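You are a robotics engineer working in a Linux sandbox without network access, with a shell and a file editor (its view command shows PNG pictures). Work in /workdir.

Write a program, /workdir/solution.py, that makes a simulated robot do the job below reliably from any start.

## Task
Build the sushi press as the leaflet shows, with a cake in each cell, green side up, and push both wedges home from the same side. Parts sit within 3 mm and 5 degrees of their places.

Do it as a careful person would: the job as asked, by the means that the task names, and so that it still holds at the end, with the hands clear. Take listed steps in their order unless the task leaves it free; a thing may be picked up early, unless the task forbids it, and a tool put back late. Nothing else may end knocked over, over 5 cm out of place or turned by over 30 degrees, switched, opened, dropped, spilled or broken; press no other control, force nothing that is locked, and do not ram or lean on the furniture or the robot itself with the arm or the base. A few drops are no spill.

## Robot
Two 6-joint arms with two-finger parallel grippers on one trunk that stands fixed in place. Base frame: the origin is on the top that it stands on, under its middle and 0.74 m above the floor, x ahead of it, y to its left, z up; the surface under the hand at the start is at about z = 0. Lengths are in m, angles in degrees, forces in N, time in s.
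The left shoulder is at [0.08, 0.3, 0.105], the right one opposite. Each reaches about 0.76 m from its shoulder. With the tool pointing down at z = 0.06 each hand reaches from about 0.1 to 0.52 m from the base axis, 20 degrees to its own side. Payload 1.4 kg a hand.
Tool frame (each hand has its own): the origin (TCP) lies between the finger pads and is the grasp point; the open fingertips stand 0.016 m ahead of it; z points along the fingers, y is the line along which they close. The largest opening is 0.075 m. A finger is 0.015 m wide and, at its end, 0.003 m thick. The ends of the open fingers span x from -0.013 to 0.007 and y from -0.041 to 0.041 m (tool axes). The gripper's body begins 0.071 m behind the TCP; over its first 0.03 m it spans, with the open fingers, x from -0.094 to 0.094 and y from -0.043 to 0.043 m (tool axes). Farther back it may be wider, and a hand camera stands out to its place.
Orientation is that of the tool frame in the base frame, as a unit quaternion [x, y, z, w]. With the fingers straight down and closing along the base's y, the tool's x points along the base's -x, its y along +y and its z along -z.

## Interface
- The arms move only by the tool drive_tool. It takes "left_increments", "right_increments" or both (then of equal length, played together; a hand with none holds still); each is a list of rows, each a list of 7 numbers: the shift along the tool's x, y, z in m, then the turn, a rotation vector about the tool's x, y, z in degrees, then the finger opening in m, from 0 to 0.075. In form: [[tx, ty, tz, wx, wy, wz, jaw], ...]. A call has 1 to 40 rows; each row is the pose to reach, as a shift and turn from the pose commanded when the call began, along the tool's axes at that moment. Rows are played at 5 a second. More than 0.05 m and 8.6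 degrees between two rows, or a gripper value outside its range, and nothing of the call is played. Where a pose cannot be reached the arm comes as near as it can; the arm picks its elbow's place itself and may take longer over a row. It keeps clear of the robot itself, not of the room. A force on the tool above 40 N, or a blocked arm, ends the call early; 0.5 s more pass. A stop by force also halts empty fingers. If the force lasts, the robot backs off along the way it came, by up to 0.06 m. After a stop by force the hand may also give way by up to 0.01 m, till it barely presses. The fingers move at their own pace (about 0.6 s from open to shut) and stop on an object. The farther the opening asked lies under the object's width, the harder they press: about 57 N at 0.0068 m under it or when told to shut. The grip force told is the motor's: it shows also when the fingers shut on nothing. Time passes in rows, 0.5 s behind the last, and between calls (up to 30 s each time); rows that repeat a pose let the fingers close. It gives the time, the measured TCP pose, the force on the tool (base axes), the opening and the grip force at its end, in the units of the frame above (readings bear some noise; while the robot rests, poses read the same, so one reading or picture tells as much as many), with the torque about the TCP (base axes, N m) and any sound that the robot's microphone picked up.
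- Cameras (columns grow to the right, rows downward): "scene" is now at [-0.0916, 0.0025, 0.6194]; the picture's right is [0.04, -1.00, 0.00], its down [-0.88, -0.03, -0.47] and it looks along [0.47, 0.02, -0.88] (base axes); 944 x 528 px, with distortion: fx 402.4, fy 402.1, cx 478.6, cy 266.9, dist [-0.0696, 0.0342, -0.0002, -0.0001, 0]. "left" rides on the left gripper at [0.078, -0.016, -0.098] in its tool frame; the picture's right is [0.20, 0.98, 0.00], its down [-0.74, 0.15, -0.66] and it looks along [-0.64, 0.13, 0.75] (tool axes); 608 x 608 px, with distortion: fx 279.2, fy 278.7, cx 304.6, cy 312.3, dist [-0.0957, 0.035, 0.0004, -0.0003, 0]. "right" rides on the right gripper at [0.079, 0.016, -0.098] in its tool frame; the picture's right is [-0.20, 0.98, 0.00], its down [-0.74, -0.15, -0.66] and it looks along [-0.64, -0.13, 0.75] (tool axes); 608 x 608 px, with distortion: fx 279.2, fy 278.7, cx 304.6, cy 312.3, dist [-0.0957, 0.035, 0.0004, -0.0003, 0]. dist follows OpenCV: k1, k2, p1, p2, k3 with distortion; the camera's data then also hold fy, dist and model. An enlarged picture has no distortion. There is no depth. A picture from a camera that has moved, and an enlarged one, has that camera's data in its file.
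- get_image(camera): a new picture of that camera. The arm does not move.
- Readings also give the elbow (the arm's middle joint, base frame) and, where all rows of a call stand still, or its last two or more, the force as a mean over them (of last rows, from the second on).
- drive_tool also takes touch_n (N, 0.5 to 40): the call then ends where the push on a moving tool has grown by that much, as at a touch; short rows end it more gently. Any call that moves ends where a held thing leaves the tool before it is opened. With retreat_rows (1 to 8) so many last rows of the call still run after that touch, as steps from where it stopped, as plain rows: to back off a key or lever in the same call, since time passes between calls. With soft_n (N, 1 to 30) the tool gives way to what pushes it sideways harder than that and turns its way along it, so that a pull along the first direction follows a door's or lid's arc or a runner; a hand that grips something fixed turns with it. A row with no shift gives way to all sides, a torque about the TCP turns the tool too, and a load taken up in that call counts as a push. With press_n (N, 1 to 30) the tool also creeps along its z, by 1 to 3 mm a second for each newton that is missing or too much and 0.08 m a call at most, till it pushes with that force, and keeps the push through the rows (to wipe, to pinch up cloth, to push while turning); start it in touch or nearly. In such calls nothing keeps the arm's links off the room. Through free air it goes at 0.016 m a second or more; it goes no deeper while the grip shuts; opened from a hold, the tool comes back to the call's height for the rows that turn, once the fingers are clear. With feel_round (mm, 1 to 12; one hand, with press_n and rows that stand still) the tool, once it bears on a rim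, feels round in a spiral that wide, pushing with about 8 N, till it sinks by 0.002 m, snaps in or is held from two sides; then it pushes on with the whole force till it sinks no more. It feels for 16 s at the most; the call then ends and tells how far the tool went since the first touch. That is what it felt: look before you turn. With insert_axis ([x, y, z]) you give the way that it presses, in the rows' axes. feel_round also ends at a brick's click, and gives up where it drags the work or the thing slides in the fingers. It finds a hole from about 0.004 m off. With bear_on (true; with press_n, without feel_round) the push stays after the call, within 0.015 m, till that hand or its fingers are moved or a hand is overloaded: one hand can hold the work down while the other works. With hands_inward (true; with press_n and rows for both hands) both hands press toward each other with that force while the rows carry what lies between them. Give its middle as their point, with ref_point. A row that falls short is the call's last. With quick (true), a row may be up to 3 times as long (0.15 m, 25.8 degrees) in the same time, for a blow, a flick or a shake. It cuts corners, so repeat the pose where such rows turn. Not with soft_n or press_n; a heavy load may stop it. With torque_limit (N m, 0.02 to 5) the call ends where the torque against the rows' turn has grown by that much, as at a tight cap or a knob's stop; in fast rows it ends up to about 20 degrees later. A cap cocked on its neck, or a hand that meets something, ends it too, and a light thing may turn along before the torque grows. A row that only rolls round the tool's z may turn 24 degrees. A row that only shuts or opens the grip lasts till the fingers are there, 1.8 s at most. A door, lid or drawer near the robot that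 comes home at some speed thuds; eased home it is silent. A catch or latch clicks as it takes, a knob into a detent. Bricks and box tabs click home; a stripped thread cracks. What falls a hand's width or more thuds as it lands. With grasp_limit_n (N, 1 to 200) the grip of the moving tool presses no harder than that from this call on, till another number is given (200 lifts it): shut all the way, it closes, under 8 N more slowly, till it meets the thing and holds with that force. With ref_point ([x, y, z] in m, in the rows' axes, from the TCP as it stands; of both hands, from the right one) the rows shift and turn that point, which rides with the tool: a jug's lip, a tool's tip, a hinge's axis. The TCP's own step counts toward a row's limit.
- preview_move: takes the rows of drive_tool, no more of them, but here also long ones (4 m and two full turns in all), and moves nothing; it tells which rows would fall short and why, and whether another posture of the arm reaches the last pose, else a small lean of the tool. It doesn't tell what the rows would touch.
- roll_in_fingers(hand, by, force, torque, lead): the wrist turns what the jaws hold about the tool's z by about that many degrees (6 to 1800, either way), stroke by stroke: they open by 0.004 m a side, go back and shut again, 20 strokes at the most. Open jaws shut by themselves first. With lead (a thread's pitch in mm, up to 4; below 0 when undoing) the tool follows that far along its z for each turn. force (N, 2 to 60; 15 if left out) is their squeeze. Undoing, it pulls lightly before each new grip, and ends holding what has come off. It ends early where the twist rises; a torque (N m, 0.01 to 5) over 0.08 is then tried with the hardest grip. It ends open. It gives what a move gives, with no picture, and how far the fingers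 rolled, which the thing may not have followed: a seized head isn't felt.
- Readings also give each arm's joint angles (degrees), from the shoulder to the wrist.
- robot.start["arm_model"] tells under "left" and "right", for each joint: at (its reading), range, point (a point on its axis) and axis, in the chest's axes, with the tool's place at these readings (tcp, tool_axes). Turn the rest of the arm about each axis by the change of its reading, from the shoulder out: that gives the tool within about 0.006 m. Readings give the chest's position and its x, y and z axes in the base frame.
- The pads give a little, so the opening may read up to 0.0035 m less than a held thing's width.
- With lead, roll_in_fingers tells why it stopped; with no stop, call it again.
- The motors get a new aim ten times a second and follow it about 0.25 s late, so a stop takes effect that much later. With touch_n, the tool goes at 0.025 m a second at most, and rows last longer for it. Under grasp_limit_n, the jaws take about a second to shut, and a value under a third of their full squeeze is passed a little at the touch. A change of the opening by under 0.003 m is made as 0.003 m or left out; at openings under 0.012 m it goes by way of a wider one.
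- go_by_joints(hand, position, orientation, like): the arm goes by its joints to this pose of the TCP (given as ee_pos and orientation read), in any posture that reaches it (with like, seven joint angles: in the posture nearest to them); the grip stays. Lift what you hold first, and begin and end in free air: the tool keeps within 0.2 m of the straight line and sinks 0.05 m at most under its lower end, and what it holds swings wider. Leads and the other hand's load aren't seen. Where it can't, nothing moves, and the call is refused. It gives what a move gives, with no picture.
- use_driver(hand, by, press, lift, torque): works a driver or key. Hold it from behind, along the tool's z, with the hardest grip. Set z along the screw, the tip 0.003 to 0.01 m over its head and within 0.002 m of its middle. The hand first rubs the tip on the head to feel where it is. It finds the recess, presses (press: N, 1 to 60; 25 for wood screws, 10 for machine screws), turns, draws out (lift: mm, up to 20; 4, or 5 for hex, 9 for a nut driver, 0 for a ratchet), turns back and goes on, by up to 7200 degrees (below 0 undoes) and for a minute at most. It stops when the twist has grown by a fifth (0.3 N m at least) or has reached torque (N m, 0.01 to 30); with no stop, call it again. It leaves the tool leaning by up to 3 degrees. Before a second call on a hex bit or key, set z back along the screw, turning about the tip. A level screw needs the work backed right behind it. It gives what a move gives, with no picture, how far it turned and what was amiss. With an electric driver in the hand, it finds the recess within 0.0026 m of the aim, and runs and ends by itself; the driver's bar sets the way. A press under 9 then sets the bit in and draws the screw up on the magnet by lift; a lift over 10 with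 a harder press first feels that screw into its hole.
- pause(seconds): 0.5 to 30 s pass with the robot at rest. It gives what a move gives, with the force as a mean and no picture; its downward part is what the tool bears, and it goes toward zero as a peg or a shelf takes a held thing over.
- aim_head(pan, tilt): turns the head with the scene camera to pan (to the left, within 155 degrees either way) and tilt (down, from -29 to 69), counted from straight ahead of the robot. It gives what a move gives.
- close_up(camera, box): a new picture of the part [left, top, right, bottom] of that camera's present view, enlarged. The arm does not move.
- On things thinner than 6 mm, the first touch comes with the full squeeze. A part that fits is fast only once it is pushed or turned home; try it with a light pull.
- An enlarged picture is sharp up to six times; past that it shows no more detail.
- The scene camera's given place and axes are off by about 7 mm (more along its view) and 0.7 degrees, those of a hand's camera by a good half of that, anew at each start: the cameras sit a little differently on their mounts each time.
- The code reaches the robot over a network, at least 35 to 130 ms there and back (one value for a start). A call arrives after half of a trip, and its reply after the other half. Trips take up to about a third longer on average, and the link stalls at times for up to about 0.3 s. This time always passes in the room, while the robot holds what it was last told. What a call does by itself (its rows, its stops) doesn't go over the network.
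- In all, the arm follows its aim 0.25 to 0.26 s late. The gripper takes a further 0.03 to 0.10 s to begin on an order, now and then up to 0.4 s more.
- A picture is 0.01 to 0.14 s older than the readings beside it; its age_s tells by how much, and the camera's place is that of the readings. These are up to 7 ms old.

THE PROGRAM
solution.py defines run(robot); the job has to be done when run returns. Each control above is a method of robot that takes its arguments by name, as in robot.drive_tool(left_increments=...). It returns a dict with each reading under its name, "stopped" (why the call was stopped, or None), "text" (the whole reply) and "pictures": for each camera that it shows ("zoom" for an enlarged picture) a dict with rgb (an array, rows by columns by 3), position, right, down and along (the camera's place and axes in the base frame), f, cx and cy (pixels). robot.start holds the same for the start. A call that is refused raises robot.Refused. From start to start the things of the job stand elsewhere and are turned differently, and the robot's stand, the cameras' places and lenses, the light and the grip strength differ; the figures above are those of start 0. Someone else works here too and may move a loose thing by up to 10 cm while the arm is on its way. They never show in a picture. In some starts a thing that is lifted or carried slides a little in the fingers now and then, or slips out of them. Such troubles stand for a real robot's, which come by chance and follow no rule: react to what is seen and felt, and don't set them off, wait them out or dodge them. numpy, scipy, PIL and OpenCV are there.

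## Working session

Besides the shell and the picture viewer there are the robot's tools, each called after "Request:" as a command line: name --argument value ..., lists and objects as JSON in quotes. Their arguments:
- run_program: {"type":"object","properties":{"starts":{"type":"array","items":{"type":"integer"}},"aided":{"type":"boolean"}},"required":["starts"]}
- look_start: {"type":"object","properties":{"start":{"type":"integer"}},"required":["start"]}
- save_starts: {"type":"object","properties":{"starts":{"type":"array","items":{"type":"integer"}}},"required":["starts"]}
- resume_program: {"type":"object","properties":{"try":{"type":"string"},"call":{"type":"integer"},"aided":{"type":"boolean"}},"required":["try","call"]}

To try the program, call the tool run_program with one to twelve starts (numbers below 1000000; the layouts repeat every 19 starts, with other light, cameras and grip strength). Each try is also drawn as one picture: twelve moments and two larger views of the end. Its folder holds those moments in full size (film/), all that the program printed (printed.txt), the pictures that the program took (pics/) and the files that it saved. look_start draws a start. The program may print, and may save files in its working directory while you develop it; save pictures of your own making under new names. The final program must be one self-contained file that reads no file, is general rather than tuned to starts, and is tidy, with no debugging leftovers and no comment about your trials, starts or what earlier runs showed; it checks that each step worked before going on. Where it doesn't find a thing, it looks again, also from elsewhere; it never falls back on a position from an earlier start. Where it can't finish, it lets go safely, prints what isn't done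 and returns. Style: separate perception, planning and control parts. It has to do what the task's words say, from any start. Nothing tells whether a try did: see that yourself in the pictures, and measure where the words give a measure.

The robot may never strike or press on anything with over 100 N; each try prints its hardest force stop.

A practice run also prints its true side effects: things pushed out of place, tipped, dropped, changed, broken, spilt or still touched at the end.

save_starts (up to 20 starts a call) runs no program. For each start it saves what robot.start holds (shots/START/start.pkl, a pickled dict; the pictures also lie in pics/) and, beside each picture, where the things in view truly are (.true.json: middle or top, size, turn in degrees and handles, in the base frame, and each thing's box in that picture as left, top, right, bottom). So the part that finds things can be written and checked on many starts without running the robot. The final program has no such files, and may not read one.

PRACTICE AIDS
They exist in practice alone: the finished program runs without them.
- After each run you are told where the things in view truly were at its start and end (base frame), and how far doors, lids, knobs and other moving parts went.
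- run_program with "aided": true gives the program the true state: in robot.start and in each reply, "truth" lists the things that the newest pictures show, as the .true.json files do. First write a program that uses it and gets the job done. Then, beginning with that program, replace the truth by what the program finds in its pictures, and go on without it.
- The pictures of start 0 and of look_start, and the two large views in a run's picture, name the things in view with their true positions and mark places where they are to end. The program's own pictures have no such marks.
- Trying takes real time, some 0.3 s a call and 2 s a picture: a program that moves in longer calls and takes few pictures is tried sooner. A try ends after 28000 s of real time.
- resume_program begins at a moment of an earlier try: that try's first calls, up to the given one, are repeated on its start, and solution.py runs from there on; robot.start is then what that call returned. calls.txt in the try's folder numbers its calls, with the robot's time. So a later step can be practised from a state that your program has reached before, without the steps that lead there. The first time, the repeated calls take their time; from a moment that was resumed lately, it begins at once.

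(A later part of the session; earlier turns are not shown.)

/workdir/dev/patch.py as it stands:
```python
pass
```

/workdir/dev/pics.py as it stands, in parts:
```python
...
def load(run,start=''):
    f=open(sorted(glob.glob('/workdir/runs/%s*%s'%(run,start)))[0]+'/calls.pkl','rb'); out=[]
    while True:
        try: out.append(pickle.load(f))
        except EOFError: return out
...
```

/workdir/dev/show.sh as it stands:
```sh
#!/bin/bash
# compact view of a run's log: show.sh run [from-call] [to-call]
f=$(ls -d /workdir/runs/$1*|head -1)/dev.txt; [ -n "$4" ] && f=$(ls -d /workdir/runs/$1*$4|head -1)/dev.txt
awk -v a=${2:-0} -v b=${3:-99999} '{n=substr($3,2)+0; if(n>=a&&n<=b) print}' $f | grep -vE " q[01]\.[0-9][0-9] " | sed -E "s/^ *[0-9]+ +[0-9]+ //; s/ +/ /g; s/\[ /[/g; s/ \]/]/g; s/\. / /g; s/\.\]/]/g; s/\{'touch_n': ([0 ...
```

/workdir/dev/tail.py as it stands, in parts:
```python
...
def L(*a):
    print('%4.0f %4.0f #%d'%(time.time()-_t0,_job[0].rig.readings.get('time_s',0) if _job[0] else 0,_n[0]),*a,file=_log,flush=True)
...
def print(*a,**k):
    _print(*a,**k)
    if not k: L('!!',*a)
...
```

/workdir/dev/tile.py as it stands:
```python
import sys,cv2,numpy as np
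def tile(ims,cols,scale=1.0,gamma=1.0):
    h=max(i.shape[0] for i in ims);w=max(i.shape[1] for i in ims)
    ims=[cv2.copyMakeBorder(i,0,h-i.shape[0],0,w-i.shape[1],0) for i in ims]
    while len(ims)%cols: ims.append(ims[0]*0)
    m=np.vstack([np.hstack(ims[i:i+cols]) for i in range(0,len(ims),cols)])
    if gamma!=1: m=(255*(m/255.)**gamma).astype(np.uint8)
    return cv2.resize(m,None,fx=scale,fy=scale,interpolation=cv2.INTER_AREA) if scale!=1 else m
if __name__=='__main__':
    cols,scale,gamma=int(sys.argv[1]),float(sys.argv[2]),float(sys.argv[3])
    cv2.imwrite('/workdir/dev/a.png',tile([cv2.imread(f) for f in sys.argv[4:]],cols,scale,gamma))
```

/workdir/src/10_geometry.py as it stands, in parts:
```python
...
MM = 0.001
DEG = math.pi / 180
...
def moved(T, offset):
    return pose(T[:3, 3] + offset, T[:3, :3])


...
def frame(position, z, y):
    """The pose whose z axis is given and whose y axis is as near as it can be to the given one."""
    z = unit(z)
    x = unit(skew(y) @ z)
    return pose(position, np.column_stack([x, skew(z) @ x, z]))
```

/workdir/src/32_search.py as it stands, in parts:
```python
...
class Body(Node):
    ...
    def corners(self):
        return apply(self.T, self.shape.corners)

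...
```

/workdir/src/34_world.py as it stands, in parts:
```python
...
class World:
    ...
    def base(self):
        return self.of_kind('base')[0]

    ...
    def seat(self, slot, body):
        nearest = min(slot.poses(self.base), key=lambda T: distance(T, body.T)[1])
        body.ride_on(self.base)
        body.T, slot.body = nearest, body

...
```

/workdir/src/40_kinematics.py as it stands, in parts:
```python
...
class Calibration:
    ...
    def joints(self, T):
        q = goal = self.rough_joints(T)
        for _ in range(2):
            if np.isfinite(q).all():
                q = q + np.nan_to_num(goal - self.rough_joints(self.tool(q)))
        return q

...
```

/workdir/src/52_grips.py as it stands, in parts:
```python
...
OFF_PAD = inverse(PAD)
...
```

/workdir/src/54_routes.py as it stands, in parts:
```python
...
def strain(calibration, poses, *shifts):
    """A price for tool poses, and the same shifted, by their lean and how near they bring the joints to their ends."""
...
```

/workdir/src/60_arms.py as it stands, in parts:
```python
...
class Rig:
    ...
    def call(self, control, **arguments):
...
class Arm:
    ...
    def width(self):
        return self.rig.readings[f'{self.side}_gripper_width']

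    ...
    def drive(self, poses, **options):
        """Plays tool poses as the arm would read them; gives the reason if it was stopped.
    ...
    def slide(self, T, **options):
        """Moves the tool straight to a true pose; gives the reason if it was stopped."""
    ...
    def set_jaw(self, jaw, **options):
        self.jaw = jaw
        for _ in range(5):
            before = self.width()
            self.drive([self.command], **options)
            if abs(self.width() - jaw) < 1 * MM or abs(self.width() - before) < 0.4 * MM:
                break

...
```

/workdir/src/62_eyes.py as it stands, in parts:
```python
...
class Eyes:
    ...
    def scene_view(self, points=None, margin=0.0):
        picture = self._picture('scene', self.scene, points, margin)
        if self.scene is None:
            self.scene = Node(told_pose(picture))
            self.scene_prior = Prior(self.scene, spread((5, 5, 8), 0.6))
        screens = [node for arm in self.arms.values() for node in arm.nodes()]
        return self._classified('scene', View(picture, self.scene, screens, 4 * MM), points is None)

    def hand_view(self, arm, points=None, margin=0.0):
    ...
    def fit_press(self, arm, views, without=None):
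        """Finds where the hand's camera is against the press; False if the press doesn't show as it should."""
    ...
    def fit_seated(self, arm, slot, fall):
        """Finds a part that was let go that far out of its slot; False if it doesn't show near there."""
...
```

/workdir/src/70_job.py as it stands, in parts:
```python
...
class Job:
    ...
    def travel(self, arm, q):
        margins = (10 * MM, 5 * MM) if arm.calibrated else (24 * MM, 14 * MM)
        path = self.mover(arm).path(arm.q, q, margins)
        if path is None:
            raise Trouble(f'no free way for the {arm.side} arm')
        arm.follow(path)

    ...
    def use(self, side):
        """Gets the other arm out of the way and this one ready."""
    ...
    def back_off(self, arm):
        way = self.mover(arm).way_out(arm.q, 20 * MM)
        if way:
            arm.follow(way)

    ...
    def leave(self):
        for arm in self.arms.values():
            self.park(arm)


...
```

```bash
cd /workdir && W=150 dev/show.sh 022 394 560 | grep -vE "check"
```

```text
#394 PICK bar right w30 tilt 15 cam-low jaw 48 g1.1 c0.5 drop None at [206.8 -495 20.8] 
#399 loose bar True 0.89/297 moved [-18.3 1.4 0.1 -0.3 0 0.1] cam [-1.1 0.2 0.6 -0.1 0 0] err [3.7 -1.5 0] yaw 18/-162 tilt 0/0
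#399 PICK bar right w30 tilt 15 cam-low jaw 48 g1.1 c0.4 drop None at [188.9 -499.2 21] 
#403 loose bar True 0.90/313 moved [0.4 0.2 0 0 -0.1 0.2] cam [-0.4 -0.4 0.1 -0.1 0 0] err [4.1 -1.2 0] yaw 18/-162 tilt 0/0
#405 drive right 4 [5.9 0.3 20.2] {'touch_n': 4.5} F [1.1 0.8 1.3] w 47.9 
#405 feel_to left 0.3 [0.3 0.2 -0.1] 0.2 deg
#406 drive right 2 [1.1 0 3.8] {'touch_n': 4.5} F [0.1 0.3 0.5] w 47.9 
#406 feel_to left 1.0 [-0.7 0.8 0] 0.2 deg
#408 shut {'grasp_limit_n': 40.0} w 29.4 N 36.0
#410 held True 0.82/231 moved [1.4 -0.3 -0.7 0 -0.1 -0.2] w 29.4 err [2.7 -0.9 0.4] yaw 18/-162 tilt 0/0
#411 PUT right w30 tilt 15 cam-low jaw 40 g0.0 c0.9 drop 0.0 at [324.4 -12.7 116.5]
#416 held True 0.72/715 moved [2.2 0.4 -1.9 0 0.1 0] w 29.4 err [0.2 -2.2 0.7] yaw 90/-90 tilt 1/1
#416 press right True 0.67/616 cam moved [-0.5 0.3 -0.3 0.2 0 0.1]
#417 drive right 2 [-2.7 -0.2 2.1] T8 F [0.1 -1.5 -1.3] w 29.4 
#417 feel_to left 1.4 [0.4 -1.1 0.8] 0.3 deg
#419 held True 0.64/750 moved [-0.2 0.1 -0.9 -0.3 -0.2 0.1] w 29.4 err [-0.8 -1.6 1.4] yaw 90/-90 tilt 0/0
#419 press right True 0.68/608 cam moved [-0.7 0.4 -0.2 0 -0.1 0]
#420 drive right 2 [-0.1 0.8 1.3] T8 F [1.1 1 -0.2] w 29.4 
#420 feel_to left 1.2 [0.5 -1.1 0.4] 0.4 deg
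#422 held True 0.74/711 moved [-0.1 -0.1 1.3 -0.1 0.1 0] w 29.4 err [0.8 -1.8 0.8] yaw 90/-90 tilt 1/0
#422 press right True 0.66/605 cam moved [0 -0.3 0.2 0 0 0.1]
#423 drive right 2 [-0.2 0.1 -1.6] T8 F [0 -0.7 -1.3] w 29.4 
#423 feel_to left 0.7 [0.6 -0.4 0.1] 0.2 deg
#425 held True 0.71/710 moved [0 0 -0.1 0 0 0] w 29.4 err [0.1 -1.6 -0.1] yaw 90/-90 tilt 0/1
#425 press right True 0.61/656 cam moved [0.6 0 0.1 0 -0.1 -0.1]
#426 drive right 2 [0.1 -0.4 0.1] T8 F [-0.8 -1.2 -1.7] w 29.4 
#426 feel_to left 0.6 [0.6 0.1 0.1] 0.1 deg
#427 drive right 8 [15.1 0.7 53.3] T8 F [0.9 1 2.9] w 29.4 
#427 feel_to left 0.8 [-0.5 0 0.6] 0.0 deg
#430 press right True 0.59/1135 cam moved [0 -0.2 -0.4 -0.2 0 0]
#430 seated True 0.80/288 [-0.5 0.3 -0.5] 0.4 deg err [-0.2 -1.3 -0.5] yaw 90/-90 tilt 0/0
#430 PICK left wedge left w14 tilt 29 cam-low jaw 26 g0.7 c0.3 drop None at [438 -79.1 22.1] 
#437 loose wedge True 0.71/227 moved [1.4 -0.5 0.2 0 -1.8 -0.2] cam [0.8 0 0.4 0 0.1 0] err [-0.1 -0.6 0] yaw 165/165 tilt 1/0
#439 drive left 5 [11.8 -0.1 20.9] {'touch_n': 4.5} F [-1.2 0.7 -0.2] w 32.3 stopped in row 4 (left hand): the force on the tool changed by as much 
#440 drive left 3 [4.9 -0.1 8.6] {'touch_n': 4.5} F [-0.7 0 0.1] w 32.3 stopped in row 2 (left hand): the force on the tool changed by as much 
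#440 feel_to left 9.6 [-0.3 -0.2 9.6] 0.1 deg
#441 drive left 3 [6.8 0.2 11.7] {'touch_n': 4.5} F [-1.1 0.5 -1.1] w 32.3 stopped in row 2 (left hand): the force on the tool changed by as much 
#442 drive left 3 [5.9 -0.1 10.9] {'touch_n': 4.5} F [-1.7 1.5 0.5] w 32.3 stopped in row 2 (left hand): the force on the tool changed by as much 
#443 drive left 3 [4.9 -0.6 8.8] {'touch_n': 4.5} F [1.1 -0.7 0.3] w 32.3 stopped in row 2 (left hand): the force on the tool changed by as much 
#443 feel_to left 10.1 [0.2 -1.6 9.9] 0.1 deg
#444 !! left wedge: the fingers met something on their way to the wedge.
#453 survey: missing {} cam [0.1 -0.3 -1.7 -0.1 0.3 -0.2]
#453 PICK left wedge left w14 tilt 29 cam-low jaw 32 g0.7 c0.2 drop None at [436.1 -83.3 22.2] 
#457 loose wedge True 0.71/233 moved [0.3 -0.1 0 0.1 0 -0.1] cam [0.5 -0.6 0.1 0 0 0] err [-0.3 -0.4 0] yaw 165/165 tilt 1/0
#459 drive left 4 [11.6 -0.2 20.8] {'touch_n': 4.5} F [1.6 -0.7 -0.1] w 32.3 stopped in row 2 (left hand): the force on the tool changed by as much 
#460 drive left 4 [8.8 -1 13.5] {'touch_n': 4.5} F [-0.3 -0.4 -0.7] w 32.3 stopped in row 3 (left hand): the force on the tool changed by as much 
#461 drive left 3 [3.1 0.4 8.2] {'touch_n': 4.5} F [0.2 0 0.9] w 32.3 stopped in row 2 (left hand): the force on the tool changed by as much 
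#461 feel_to left 7.9 [-0.1 0.9 7.8] 0.3 deg
#462 drive left 3 [5 0.3 10.8] {'touch_n': 4.5} F [0.8 -1.1 0.3] w 32.3 stopped in row 2 (left hand): the force on the tool changed by as much 
#462 feel_to left 11.4 [1.4 0.7 11.3] 0.3 deg
#463 !! left wedge: the fingers met something on their way to the wedge.
#472 survey: missing {} cam [0.1 -0.3 -1.7 -0.1 0.3 -0.2]
#472 PICK left wedge left w14 tilt 29 cam-low jaw 32 g1.3 c0.0 drop None at [438.3 -73.9 26.1] 
#476 loose wedge True 0.70/230 moved [-0.2 -0.1 -0.1 -0.2 -0.1 0] cam [0.6 0.3 0.2 0.1 0.1 0] err [-0.1 -0.4 0] yaw 165/165 tilt 1/0
#478 drive left 4 [10.3 -0.2 18.3] {'touch_n': 4.5} F [-2.5 1.1 -0.2] w 32.3 stopped in row 2 (left hand): the force on the tool changed by as much 
#479 drive left 3 [8.8 -0.7 12.7] {'touch_n': 4.5} F [-0.2 -0.7 1] w 32.3 stopped in row 2 (left hand): the force on the tool changed by as much 
#479 feel_to left 15.3 [0.4 -2.1 15.1] 0.5 deg
#480 drive left 4 [11 -1.3 15.7] {'touch_n': 4.5} F [0 0.1 0.5] w 32.3 stopped in row 2 (left hand): the force on the tool changed by as much 
#480 feel_to left 19.1 [1.1 -1.4 19] 0.3 deg
#481 !! left wedge: the fingers met something on their way to the wedge.
#493 survey: missing {} cam [0.1 -0.3 -1.7 -0.1 0.3 -0.2]
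#493 PICK left wedge left w14 tilt 29 cam-low jaw 32 g2.2 c0.0 drop None at [438.4 -74 30.2] 
#497 loose wedge True 0.70/233 moved [-0.3 -0.5 0 0 0 0.1] cam [0.7 0.1 0.2 0 0 0] err [0.3 0 0] yaw 165/165 tilt 1/0
#499 drive left 4 [10.2 -0.1 18.4] {'touch_n': 4.5} F [-1.3 0.3 -0.4] w 32.3 stopped in row 2 (left hand): the force on the tool changed by as much 
#500 drive left 4 [8.6 -0.7 15.3] {'touch_n': 4.5} F [1.4 -1 0.9] w 32.3 stopped in row 3 (left hand): the force on the tool changed by as much 
#501 drive left 3 [7.9 -1 12] {'touch_n': 4.5} F [-1.2 0.4 -1.2] w 32.3 stopped in row 3 (left hand): the force on the tool changed by as much 
#502 drive left 2 [1.5 -0.5 1] {'touch_n': 4.5} F [-1.2 1.5 -0.3] w 32.3 stopped in row 2 (left hand): the force on the tool changed by as much 
#502 feel_to left 2.4 [0.1 -1.1 2.1] 0.1 deg
#503 drive left 2 [3.9 -0.5 4.9] {'touch_n': 4.5} F [-0.6 0.8 -1.3] w 32.3 stopped in row 2 (left hand): the force on the tool changed by as much 
#504 drive left 2 [2.7 -0.6 4] {'touch_n': 4.5} F [-1.1 1 0] w 32.3 stopped in row 2 (left hand): the force on the tool changed by as much 
#505 drive left 2 [2.5 -0.4 2.6] {'touch_n': 4.5} F [-0.8 1.1 -0.3] w 32.3 stopped in row 2 (left hand): the force on the tool changed by as much 
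#506 drive left 2 [1.4 -0.8 1.9] {'touch_n': 4.5} F [-2.2 1.6 0.5] w 32.3 stopped in row 1 (left hand): the force on the tool changed by as much 
#506 feel_to left 4.3 [1.4 -0.8 4] 0.3 deg
#507 !! left wedge: the fingers met something on their way to the wedge.
#517 survey: missing {} cam [0.1 -0.3 -1.7 -0.1 0.3 -0.2]
#517 PICK left wedge left w14 tilt 29 cam-low jaw 32 g0.6 c1.4 drop None at [436.2 -84.1 19.6] 
#521 loose wedge True 0.71/233 moved [0.2 0.2 0.1 0.1 0.1 -0.1] cam [0.7 -0.8 0.1 0.1 0.1 0] err [0.1 -0.1 0.1] yaw 165/165 tilt 1/0
#523 drive left 5 [0.2 0.8 30.8] {'touch_n': 4.5} F [3.5 -2.3 0.7] w 32.3 stopped in row 2 (left hand): the force on the tool changed by as much 
#524 drive left 5 [1.3 1.1 29.3] {'touch_n': 4.5} F [-0.4 0.9 -0.9] w 32.3 stopped in row 3 (left hand): the force on the tool changed by as much 
#525 drive left 4 [0 0 18.1] {'touch_n': 4.5} F [0.5 0.6 0.4] w 32.3 stopped in row 2 (left hand): the force on the tool changed by as much 
#526 drive left 4 [-0.2 -0.1 16.9] {'touch_n': 4.5} F [1.9 -1.1 0.7] w 32.3 stopped in row 2 (left hand): the force on the tool changed by as much 
#527 drive left 3 [-0.4 0.1 15.4] {'touch_n': 4.5} F [0.5 -1.3 -0.8] w 32.3 stopped in row 2 (left hand): the force on the tool changed by as much 
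#528 drive left 3 [-1.3 -0.3 13.8] {'touch_n': 4.5} F [0.8 0.2 0.2] w 32.3 stopped in row 1 (left hand): the force on the tool changed by as much 
#528 feel_to left 13.5 [2.8 6.6 11.4] 0.2 deg
#529 drive left 4 [-0.5 -0.7 17.4] {'touch_n': 4.5} F [1.8 -1 0.4] w 32.3 stopped in row 2 (left hand): the force on the tool changed by as much 
#530 drive left 3 [-1.3 0 15.5] {'touch_n': 4.5} F [1.6 -1.9 -0.6] w 32.3 stopped in row 2 (left hand): the force on the tool changed by as much 
#531 drive left 3 [-0.3 0 14.2] {'touch_n': 4.5} F [1.5 -1.1 0] w 32.3 stopped in row 2 (left hand): the force on the tool changed by as much 
#531 feel_to left 13.7 [2.6 7.7 11.1] 0.1 deg
#532 !! left wedge: the fingers met something on their way to the wedge.
#542 survey: missing {} cam [0.1 -0.3 -1.7 -0.1 0.3 -0.2]
#542 PICK left wedge left w14 tilt 29 cam-low jaw 32 g0.7 c0.6 drop None at [438 -76.5 20.9] 
#546 loose wedge True 0.70/230 moved [0 0 -0.2 -0.1 -0.1 0] cam [1 0.6 0.6 -0.2 0 0.1] err [0.1 -0.2 -0.1] yaw 165/165 tilt 1/0
#548 drive left 5 [12.2 -0.2 22.1] {'touch_n': 4.5} F [-0.4 0 0.1] w 32.3 stopped in row 3 (left hand): the force on the tool changed by as much 
#549 drive left 4 [10.2 -2 16] {'touch_n': 4.5} F [-0.1 1.5 0.5] w 32.3 stopped in row 2 (left hand): the force on the tool changed by as much 
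#549 feel_to left 19.2 [1.4 -0.5 19.1] 0.3 deg
#550 drive left 4 [11.3 -1.7 20.1] {'touch_n': 4.5} F [0.1 0.7 0.4] w 32.3 stopped in row 1 (left hand): the force on the tool changed by as much 
#550 feel_to left 23.0 [1.2 -0.8 23] 0.3 deg
#551 !! left wedge: the fingers met something on their way to the wedge.
#560 survey: missing {} cam [0.1 -0.3 -1.7 -0.1 0.3 -0.2]
#560 PICK left wedge left w14 tilt 29 cam-low jaw 32 g1.9 c0.0 drop None at [437.4 -78.6 30] 
```

```bash
cd /workdir && W=150 dev/show.sh 022 590 700 | grep -vE "check"; ls runs/022_start1/ov | tail -16
```

```text
#598 survey: missing {} cam [0.1 -0.3 -1.7 -0.1 0.3 -0.2]
#598 PICK left wedge left w14 tilt 45 cam-low jaw 32 g1.4 c0.0 drop None at [440.4 -69.7 23.5] 
#602 loose wedge True 0.37/277 moved [0.6 0.6 0.2 0.8 -0.7 0] cam [1.2 -0.4 -0.4 0.1 0.1 0.1] err [0.5 -0.1 0] yaw 165/165 tilt 0/0
#604 drive left 4 [14.9 -0.2 14.7] {'touch_n': 4.5} F [-0.3 -0.3 0.7] w 32.3 
#604 feel_to left 2.9 [1.3 0.4 2.5] 0.4 deg
#605 drive left 2 [3 -0.2 3.1] {'touch_n': 4.5} F [-0.5 0.3 0.1] w 32.3 
#605 feel_to left 2.8 [1.3 0.9 2.3] 0.4 deg
#607 shut {'grasp_limit_n': 40.0} w 12.9 N 34.4
#609 held True 0.75/74 moved [-0.7 -0.2 -0.6 -0.5 0.4 0.1] w 12.9 err [1.6 -1 0.2] yaw 166/165 tilt 1/1
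#610 PUT left w14 tilt 45 cam-low jaw 24 g0.0 c0.9 drop 0.0 at [283 130.3 133.8]
#614 held True 0.79/68 moved [-0.1 0.1 0.1 0.3 0.2 -0.3] w 12.9 err [-0.4 -1.5 0.2] yaw -90/-91 tilt 1/0
#614 press left True 0.54/303 cam moved [-1.1 -0.2 1.1 -0.1 0.1 0.1]
#615 drive left 2 [1 0.4 -1] T8 F [0.1 0.5 -0.8] w 12.9 
#615 feel_to left 0.7 [0.3 -0.2 -0.6] 0.2 deg
#616 drive left 7 [-30.6 0.6 33] {'touch_n': 4.5} F [-1.1 0.3 -0.8] w 12.9 
#616 feel_to left 0.9 [-0.6 0.7 -0.3] 0.3 deg
#619 press left True 0.59/422 cam moved [-0.6 0.3 -1 0 0.1 -0.1]
#619 seated True 0.75/163 [-0.3 -0.8 0] 4.9 deg err [0.3 -1.5 -1] yaw -89/-90 tilt 5/6
#619 PICK right wedge right w14 tilt 0 jaw 32 g1.1 c0.2 drop None at [457.2 -323.3 28.7] 
#629 loose wedge True 0.79/229 moved [-7.2 -1 6.6 -0.6 -0.1 0.1] cam [-1.6 -0.1 1.1 0 -0.1 0.1] err [2.1 -1.8 -0.5] yaw -38/-38 tilt 0/0
#629 PICK right wedge right w14 tilt 15 cam-low jaw 32 g0.7 c0.2 drop None at [450 -320.9 29.8] 
#633 loose wedge True 0.77/221 moved [-0.7 0.2 0.2 0.1 -0.2 0.1] cam [-0.4 -0.2 0 -0.1 -0.1 0] err [1.6 -1.2 -0.3] yaw -38/-38 tilt 0/0
#635 drive right 4 [6.4 0.2 22.2] {'touch_n': 4.5} F [-0.7 0.6 -1.4] w 31.4 
#635 feel_to left 2.7 [0.7 0.9 2.5] 0.4 deg
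#636 drive right 2 [1.3 0 4.1] {'touch_n': 4.5} F [-0.2 0.7 0.5] w 31.4 
#636 feel_to left 2.2 [0.4 1.1 1.9] 0.5 deg
#638 shut {'grasp_limit_n': 40.0} w 13.2 N 38.1
#640 held True 0.81/95 moved [-1.3 -0.1 0.1 -0.1 0.1 0.1] w 13.2 err [1.5 -0.1 -0.6] yaw -38/-39 tilt 0/1
#641 PUT right w14 tilt 15 cam-low jaw 24 g0.0 c0.2 drop 0.0 at [294.2 -113.8 133.4]
#646 held True 0.80/92 moved [0 0.1 -0.2 0.4 0.5 0.1] w 13.2 err [1.3 -1.6 -0.5] yaw -90/-90 tilt 0/0
#646 press right True 0.62/507 cam moved [-0.4 0.1 -3.3 0.1 0.1 0.1]
#647 drive right 2 [-2.2 -0.6 2.6] T8 F [0.5 0.7 0] w 13.2 
#647 feel_to left 1.1 [-1.1 -0.1 0] 0.4 deg
#648 held True 0.80/106 moved [0 0 -0.1 0 0.1 0] w 13.2 err [-0.3 -2.4 1.2] yaw -90/-90 tilt 0/1
#648 press right True 0.63/514 cam moved [0.2 -0.2 -0.9 0 0.1 -0.1]
#649 drive right 2 [-0.8 -0.6 0.7] T8 F [-0.2 -0.4 -0.8] w 13.2 
#649 feel_to left 1.1 [-0.6 -0.9 -0.4] 0.3 deg
#650 drive right 7 [-43.3 -2.3 14.7] {'touch_n': 4.5} F [-1.6 0.1 0.2] w 13.2 
#650 feel_to left 3.1 [-3 -0.5 0.8] 0.8 deg
#653 press right True 0.63/622 cam moved [-0.2 -0.4 -0.6 -0.2 -0.1 0.2]
#653 seated True 0.74/173 [-0.1 -2.4 0.9] 4.1 deg err [-0.6 -1.7 -0.2] yaw -91/-90 tilt 4/6
#656 !! The press is built.
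#656 end
598_062_survey.jpg
598_063_survey.jpg
598_064_survey.jpg
602_065_loose.jpg
609_066_held.jpg
614_067_held.jpg
614_068_press.jpg
619_069_seated.jpg
629_070_loose.jpg
633_071_loose.jpg
640_072_held.jpg
646_073_held.jpg
646_074_press.jpg
648_075_held.jpg
648_076_press.jpg
653_077_seated.jpg
```

```bash
cd /workdir && o=runs/022_start1/ov; python3 dev/tile.py 3 0.8 1 $o/614_068* $o/619* $o/648_076* $o/653* $o/416*held* $o/430*
```

```text
(no output)
```

View /workdir/dev/a.png

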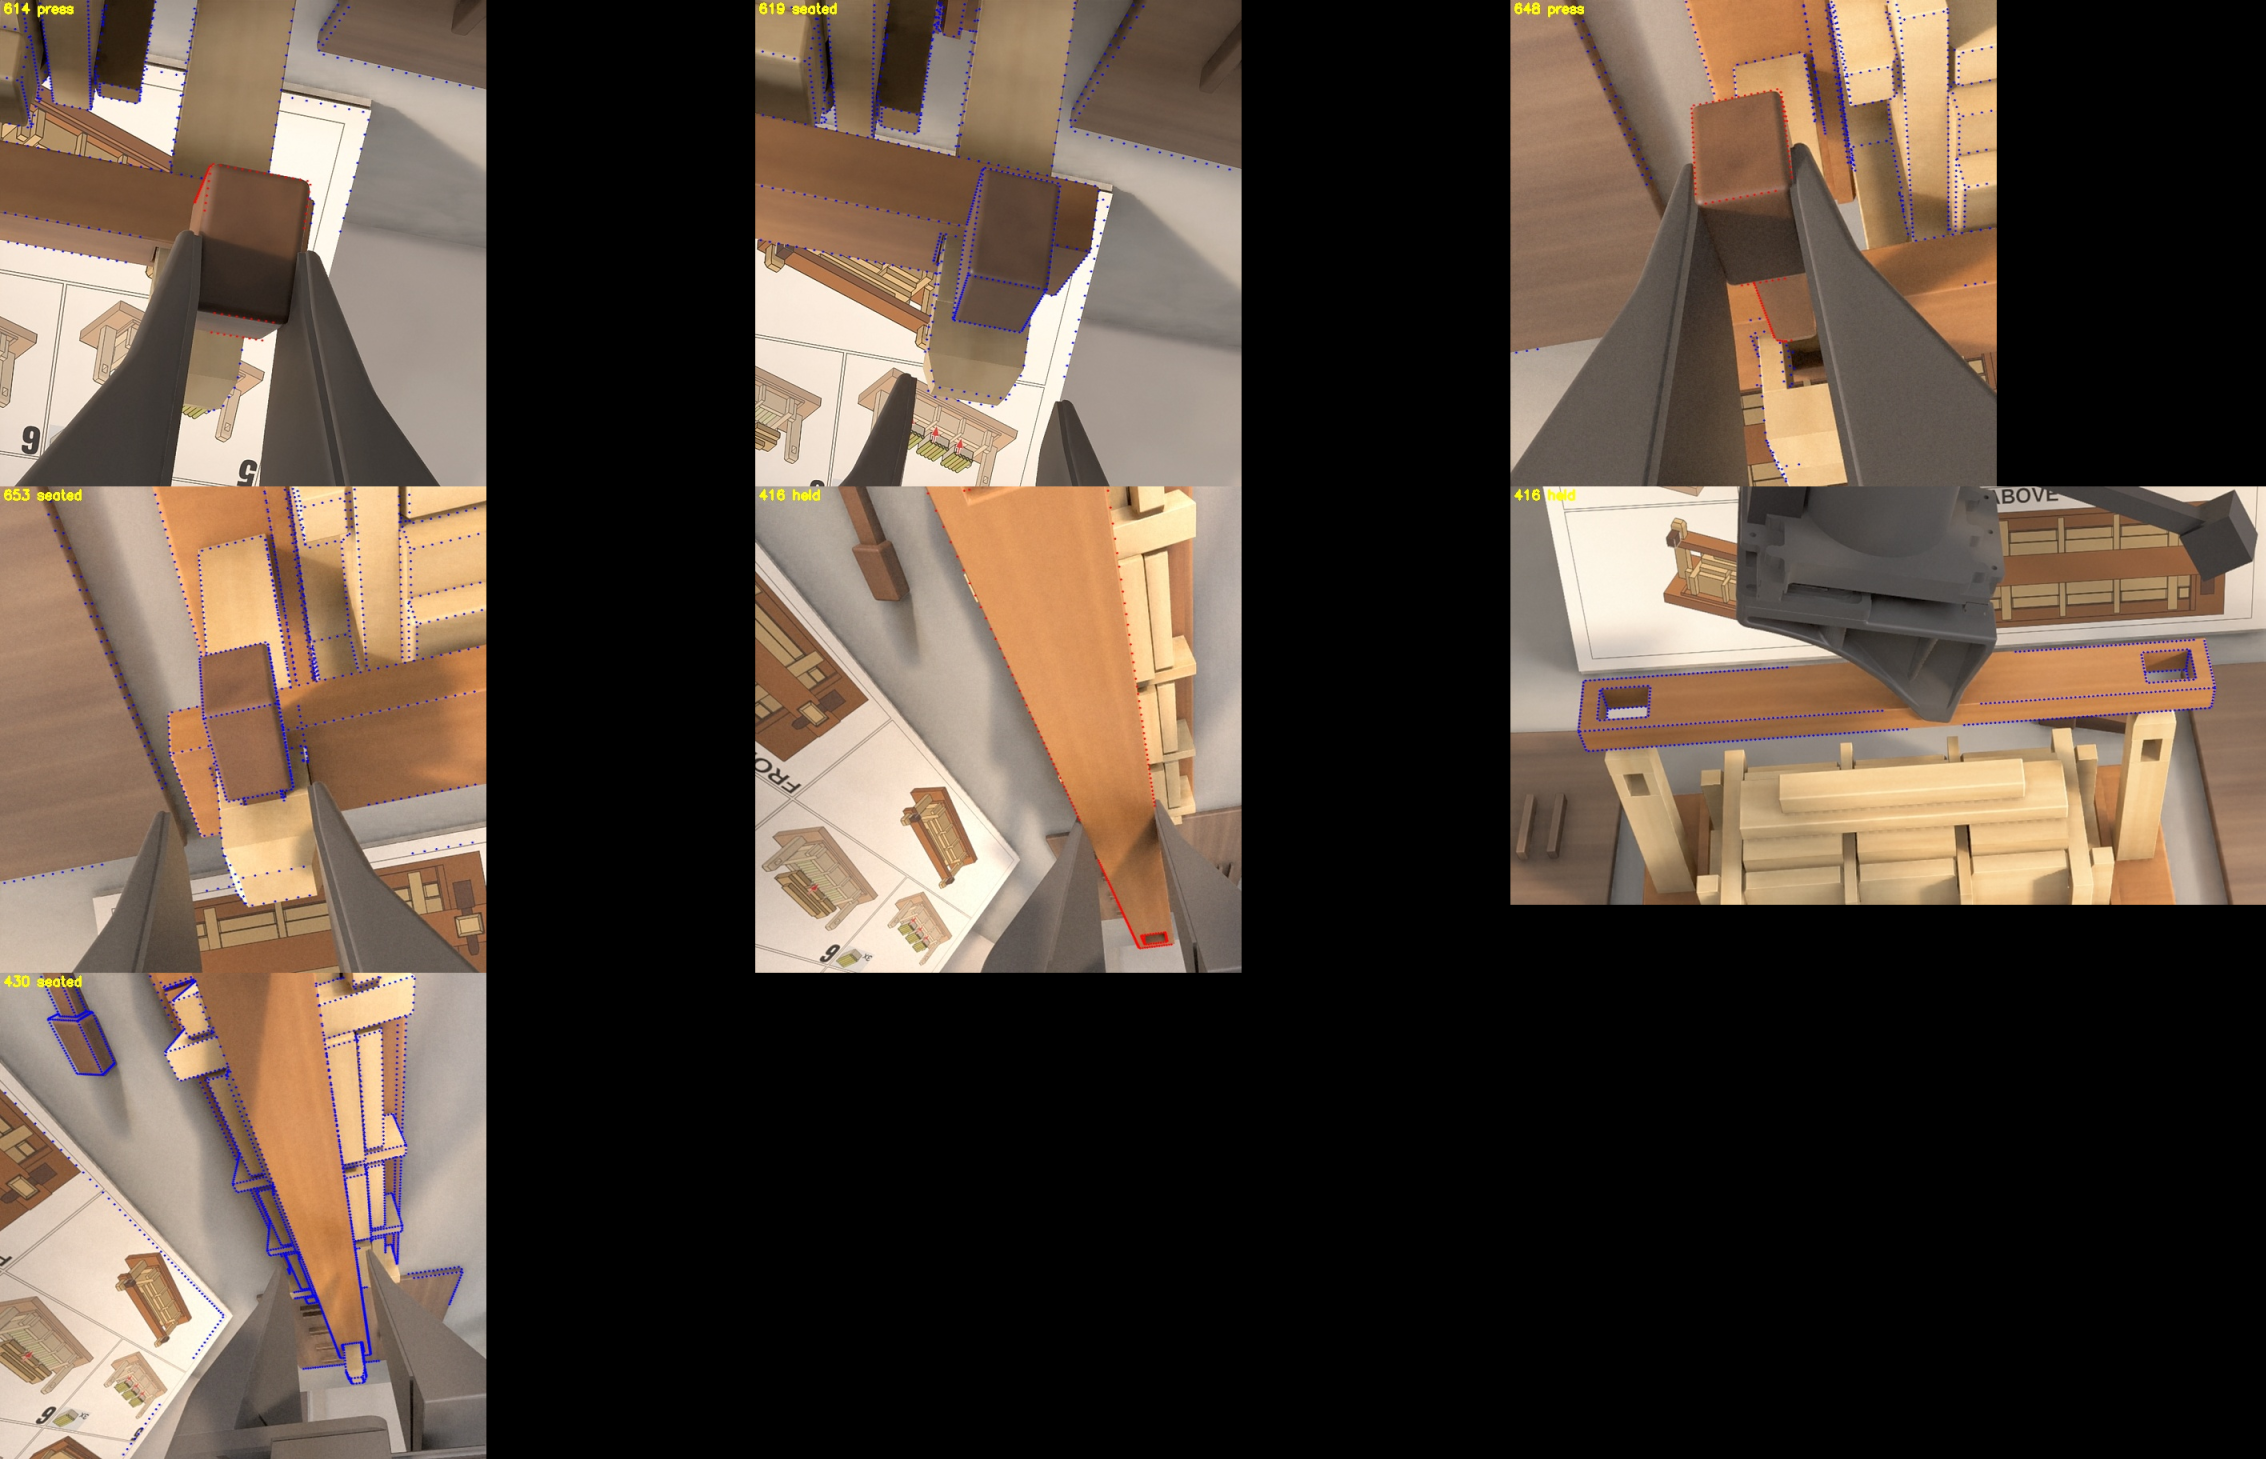

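```bash
cd /workdir && cat > dev/wedge.py <<'EOF'
w=job.world; base=w.base
def tr():
    job.eyes.scene_view(base.corners())
    t={}
    for x in _truth[0]:
        if x['name'] in('wedge','cross bar','sushi press base','pressing lid'): t.setdefault(x['name'][:5],[]).append((np.round(np.array(x['centre'])*1000).astype(int).tolist(),x['yaw'],x['tilt']))
    return t
for side,slot in (('right',w.slots[-1]),('left',w.slots[-2])):
    arm=job.arms[side]
    job.back_off(arm); arm=job.use(side); job.back_off(arm)
    lean=12*DEG; zt=np.array([0,math.sin(lean),-math.cos(lean)]); yt=np.array([0,math.cos(lean),math.sin(lean)])
    px=slot.local[0,3]
    def tool(jaw,sign,gap=0):
        tip=np.array([px,8*MM,126.5*MM])+yt*(1.7*MM+gap)
        return base.T@frame(tip-yt*jaw/2-8*MM*zt,zt,sign*yt)@OFF_PAD
    sign=min((1,-1),key=lambda s:strain(arm.calibration,tool(50*MM,s)[None],30*MM*Z)[0])
    arm.set_jaw(64*MM)
    T=tool(64*MM,sign,5*MM)
    job.travel(arm,arm.calibration.joints(moved(T,30*MM*Z)))
    job.eyes.fit_press(arm,[job.eyes.hand_view(arm,base.corners())])
    arm.slide(moved(T,30*MM*Z)); arm.slide(T)
    job.eyes.fit_press(arm,[job.eyes.hand_view(arm,slot.body.corners(),30*MM)])
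    arm.slide(tool(64*MM,sign))
    L('START',side,tr())
    for jaw in (56,52,49,46,43,40,37,34):
        arm.jaw=jaw*MM; arm.slide(tool(max(arm.width()-3*MM,jaw*MM),sign),grasp_limit_n=25); arm.drive([arm.command]*2)
        r=job.rig.readings
        L('JAW',jaw,'w %.1f N %.1f'%(arm.width()/MM,r[side+'_gripper_force']),'F',np.array(r[side+'_contact_force']),tr())
        if jaw in(46,34): job.eyes.fit_press(arm,[job.eyes.hand_view(arm,slot.body.corners(),30*MM)])
    arm.jaw=56*MM; arm.slide(tool(56*MM,sign,3*MM)); arm.set_jaw(56*MM); arm.slide(moved(arm.tool(),30*MM*Z))
    job.eyes.fit_seated(arm,slot,0); w.seat(slot,slot.body)
    L('END',tr())
job.leave()
job.rig.call('pause',seconds=30); L('LATER',tr())
STOP=True
EOF
cp dev/wedge.py dev/patch.py; echo "/workdir/runs/022_start1 652" > dev/resume.txt; python3 - <<'EOF'
import pickle
f=open('/workdir/runs/022_start1/snaps.pkl','rb');o=[]
while True:
    try:o.append(pickle.load(f)[:2])
    except EOFError:break
print(o[-6:])
EOF
```

```text
[(646, 'fit_held'), (646, 'fit_press'), (648, 'fit_held'), (648, 'fit_press'), (652, 'fit_seated'), (653, 'fit_press')]
```

Request:
resume_program --try "022_start1" --call 652 --aided true

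```text
start 1: the program ran to its end; ended at 1594 s after 86 calls; force stops 0; side effects: none; picture: runs/023_start1/film.png
truly, at the start (base frame, m): sushi press base middle [0.325, 0.01, 0.07], turned -90.0 degrees; long mould wall middle [0.22, 0.307, 0.03], turned -92.0 degrees; thick end wall middle [0.415, 0.505, 0.019], turned -35.0 degrees; thin divider middle [0.38, 0.331, 0.027], turned -2.0 degrees; long mould wall middle [0.278, 0.305, 0.03], turned -92.0 degrees; thick end wall middle [0.479, 0.363, 0.024], turned 174.0 degrees; thin divider middle [0.377, 0.271, 0.027], turned -2.0 degrees; knotweed sushi cake middle [0.215, 0.049, 0.015], turned 142.0 degrees; knotweed sushi cake middle [0.088, -0.145, 0.015], turned -53.0 degrees; knotweed sushi cake middle [0.239, -0.373, 0.023], turned -69.0 degrees; pressing lid middle [0.317, -0.224, 0.027], turned 51.0 degrees; cross bar middle [0.206, -0.491, 0.007], turned -162.0 degrees; wedge middle [0.463, -0.3, 0.018], turned -38.0 degrees; wedge middle [0.431, -0.103, 0.01], turned 165.0 degrees; sushi mould board middle [0.32, 0.303, 0.008], turned -92.0 degrees; sushi cake board middle [0.315, -0.292, 0.004], turned -90.0 degrees
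truly, at the end (base frame, m): sushi press base middle [0.325, 0.01, 0.07], turned -90.0 degrees; long mould wall middle [0.357, 0.009, 0.044], turned 90.0 degrees; thick end wall middle [0.324, 0.096, 0.047], turned -180.0 degrees; thin divider middle [0.324, -0.019, 0.047], turned 0.0 degrees; long mould wall middle [0.291, 0.009, 0.044], turned 90.0 degrees; thick end wall middle [0.324, -0.077, 0.047], turned -180.0 degrees; thin divider middle [0.324, 0.037, 0.047], turned 0.0 degrees; pressing lid middle [0.325, 0.008, 0.077], turned 90.0 degrees; cross bar middle [0.325, 0.01, 0.103], turned -90.0 degrees; wedge middle [0.324, -0.112, 0.12], turned -90.0 degrees; wedge middle [0.324, 0.132, 0.12], turned -90.0 degrees; blue tea bowl middle [-0.023, -0.72, 0.023], turned -90.0 degrees; blue tea bowl middle [0.073, -0.688, 0.023], turned -90.0 degrees; side-handled teapot middle [0.028, -0.803, 0.031], turned -90.0 degrees; ringed tea tray middle [0.2, -0.795, 0.006], turned -90.0 degrees; copper tea caddy middle [0.073, -0.918, 0.034], turned -90.0 degrees
truly, parts that move: door lever turns from 0 (shut) to 40 (open) degrees: -0 at the start, -0 to -0 on the way, -0 at the end
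```

```bash
cd /workdir && W=290 dev/show.sh 023 0 900 | grep -vE "check" | sed "s/'//g"
```

```text
#656 press right True 0.55/2108 cam moved [0.8 -1.3 0.2 -0.1 -0.3 0.1]
#659 press right True 0.48/1542 cam moved [-0.1 -0.3 0.6 -0.1 0.1 0]
#661 START right {sushi: [([325, 10, 70], -90.0, 0)], press: [([325, 8, 77], 90.0, 0)], cross: [([325, 10, 103], -90.0, 0)], wedge: [([317, -112, 121], -90.0, 6), ([313, 132, 121], -89.0, 7)]}
#664 JAW 56 w 56.1 N 0.1 F [-0.2 -1 -0.4] {sushi: [([325, 10, 70], -90.0, 0)], press: [([325, 8, 77], 90.0, 0)], cross: [([325, 10, 103], -90.0, 0)], wedge: [([317, -112, 121], -90.0, 6), ([313, 132, 121], -89.0, 7)]}
#667 JAW 52 w 52.1 N 0.0 F [-0.5 -1.3 -0.3] {sushi: [([325, 10, 70], -90.0, 0)], press: [([325, 8, 77], 90.0, 0)], cross: [([325, 10, 103], -90.0, 0)], wedge: [([317, -112, 121], -90.0, 6), ([313, 132, 120], -89.0, 7)]}
#670 JAW 49 w 49.2 N 0.1 F [-0.1 1 0.3] {sushi: [([325, 10, 70], -90.0, 0)], press: [([325, 8, 77], 90.0, 0)], cross: [([325, 10, 103], -90.0, 0)], wedge: [([317, -112, 121], -90.0, 6), ([313, 132, 120], -89.0, 7)]}
#673 JAW 46 w 46.2 N 0.1 F [0.4 -0.9 -0.6] {sushi: [([325, 10, 70], -90.0, 0)], press: [([325, 8, 77], 90.0, 0)], cross: [([325, 10, 103], -90.0, 0)], wedge: [([320, -112, 120], -90.0, 0), ([313, 132, 120], -89.0, 7)]}
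#674 press right True 0.54/1298 cam moved [1.6 0.2 0.2 -0.1 -0.2 -0.3]
#677 JAW 43 w 43.2 N 0.2 F [-1.5 -1.2 -0.2] {sushi: [([325, 10, 70], -90.0, 0)], press: [([325, 8, 77], 90.0, 0)], cross: [([325, 10, 103], -90.0, 0)], wedge: [([323, -112, 120], -90.0, 0), ([313, 132, 120], -89.0, 7)]}
#680 JAW 40 w 40.3 N 0.3 F [-1 -0.1 -1] {sushi: [([325, 10, 70], -90.0, 0)], press: [([325, 8, 77], 90.0, 0)], cross: [([325, 10, 103], -90.0, 0)], wedge: [([325, -112, 120], -90.0, 0), ([313, 132, 120], -89.0, 7)]}
#683 JAW 37 w 38.9 N 12.2 F [-0.7 -0.9 0.5] {sushi: [([325, 10, 70], -90.0, 0)], press: [([325, 8, 77], 90.0, 0)], cross: [([325, 10, 103], -90.0, 0)], wedge: [([325, -113, 120], -90.0, 0), ([313, 132, 121], -89.0, 6)]}
#686 JAW 34 w 38.9 N 21.9 F [-1.2 -0.8 -0.4] {sushi: [([325, 10, 70], -90.0, 0)], press: [([325, 8, 77], 90.0, 0)], cross: [([325, 10, 103], -90.0, 0)], wedge: [([325, -113, 120], -90.0, 0), ([313, 132, 121], -89.0, 6)]}
#687 press right True 0.51/1153 cam moved [-0.3 0.3 -0.3 0 0.2 0]
#691 press right True 0.53/1096 cam moved [-0.4 -1.4 -0.5 -0.1 -0.2 0.1]
#691 seated True 0.71/221 [0.5 5.6 -0.2] 2.1 deg err [-0.6 -1.3 -0.3] yaw -91/-90 tilt 2/0
#692 END {sushi: [([325, 10, 70], -90.0, 0)], press: [([325, 8, 77], 90.0, 0)], cross: [([325, 10, 103], -90.0, 0)], wedge: [([325, -113, 120], -90.0, 0), ([313, 132, 120], -89.0, 7)]}
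#698 press left True 0.55/1893 cam moved [-1.5 -0.9 0.5 -0.2 0.2 0]
#701 press left True 0.49/1626 cam moved [-0.3 0.6 0.3 0.1 -0.2 0]
#703 START left {sushi: [([325, 10, 70], -90.0, 0)], press: [([325, 8, 77], 90.0, 0)], cross: [([325, 10, 103], -90.0, 0)], wedge: [([325, -113, 120], -90.0, 0), ([313, 132, 120], -89.0, 7)]}
#706 JAW 56 w 55.8 N 0.1 F [-0.2 0.5 -0.7] {sushi: [([325, 10, 70], -90.0, 0)], press: [([325, 8, 77], 90.0, 0)], cross: [([325, 10, 103], -90.0, 0)], wedge: [([325, -113, 120], -90.0, 0), ([313, 132, 120], -89.0, 7)]}
#709 JAW 52 w 51.8 N 0.1 F [-0.8 1 -0.4] {sushi: [([325, 10, 70], -90.0, 0)], press: [([325, 8, 77], 90.0, 0)], cross: [([325, 10, 103], -90.0, 0)], wedge: [([324, -113, 120], -90.0, 0), ([314, 131, 120], -90.0, 7)]}
#712 JAW 49 w 48.8 N 0.1 F [-0.9 1 -0.2] {sushi: [([325, 10, 70], -90.0, 0)], press: [([325, 8, 77], 90.0, 0)], cross: [([325, 10, 103], -90.0, 0)], wedge: [([324, -112, 120], -90.0, 0), ([316, 131, 121], -90.0, 6)]}
#715 JAW 46 w 45.9 N 0.1 F [-1.5 1.3 -1.4] {sushi: [([325, 10, 70], -90.0, 0)], press: [([325, 8, 77], 90.0, 0)], cross: [([325, 10, 103], -90.0, 0)], wedge: [([324, -112, 120], -90.0, 0), ([319, 132, 120], -90.0, 0)]}
#716 press left True 0.53/1180 cam moved [-1.5 0.4 0.2 0 0.3 0.3]
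#719 JAW 43 w 42.9 N 0.0 F [-1.2 0.4 0] {sushi: [([325, 10, 70], -90.0, 0)], press: [([325, 8, 77], 90.0, 0)], cross: [([325, 10, 103], -90.0, 0)], wedge: [([324, -112, 120], -90.0, 0), ([323, 132, 120], -90.0, 0)]}
#722 JAW 40 w 39.9 N 0.2 F [0 -1.1 1.6] {sushi: [([325, 10, 70], -90.0, 0)], press: [([325, 8, 77], 90.0, 0)], cross: [([325, 10, 103], -90.0, 0)], wedge: [([324, -112, 120], -90.0, 0), ([325, 132, 120], -90.0, 0)]}
#725 JAW 37 w 39.3 N 13.9 F [0.5 -1.9 2.3] {sushi: [([325, 10, 70], -90.0, 0)], press: [([325, 8, 77], 90.0, 0)], cross: [([325, 10, 103], -90.0, 0)], wedge: [([324, -112, 120], -90.0, 0), ([325, 132, 120], -90.0, 0)]}
#728 JAW 34 w 38.9 N 22.2 F [-1.4 1.4 -0.9] {sushi: [([325, 10, 70], -90.0, 0)], press: [([325, 8, 77], 90.0, 0)], cross: [([325, 10, 103], -90.0, 0)], wedge: [([324, -112, 120], -90.0, 0), ([325, 132, 120], -90.0, 1)]}
#729 press left True 0.50/1235 cam moved [0.2 0.2 -0.2 0 -0.1 -0.1]
#733 press left True 0.50/1119 cam moved [0.5 -1.2 -0.2 0 0.2 -0.1]
#733 seated True 0.73/218 [0.5 5.9 -1.3] 2.1 deg err [0.1 -2.3 -1.3] yaw -89/-90 tilt 2/0
#734 END {sushi: [([325, 10, 70], -90.0, 0)], press: [([325, 8, 77], 90.0, 0)], cross: [([325, 10, 103], -90.0, 0)], wedge: [([324, -112, 120], -90.0, 0), ([324, 132, 120], -90.0, 0)]}
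#738 LATER {sushi: [([325, 10, 70], -90.0, 0)], press: [([325, 8, 77], 90.0, 0)], cross: [([325, 10, 103], -90.0, 0)], wedge: [([324, -112, 120], -90.0, 0), ([324, 132, 120], -90.0, 0)]}
```

```bash
cd /workdir && ls runs/002*/pics runs/003*/pics runs/004*/pics | head -70; ls exp old pics | head -60
```

```text
runs/002_start3/pics:
000_left.json
000_left.png
000_right.json
000_right.png
000_scene.json
000_scene.png
001_zoom.json
001_zoom.png
002_zoom.json
002_zoom.png
003_zoom.json
003_zoom.png
004_zoom.json
004_zoom.png
005_zoom.json
005_zoom.png
006_zoom.json
006_zoom.png
007_zoom.json
007_zoom.png
008_zoom.json
008_zoom.png
009_zoom.json
009_zoom.png
010_zoom.json
010_zoom.png
011_zoom.json
011_zoom.png
012_zoom.json
012_zoom.png
013_zoom.json
013_zoom.png

runs/003_start10/pics:
000_left.json
000_left.png
000_right.json
000_right.png
000_scene.json
000_scene.png

runs/004_start3/pics:
000_left.json
000_left.png
000_right.json
000_right.png
000_scene.json
000_scene.png
011_left.json
011_left.png
012_zoom.json
012_zoom.png
exp:
basic.py
e1.py
e10.py
e2.py
e3.py
e4.py

old:
src_v0
src_v1

pics:
```

```bash
cd /workdir && python3 dev/tile.py 4 0.4 1 runs/002_start3/pics/0*zoom.png
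```

```text
(no output)
```

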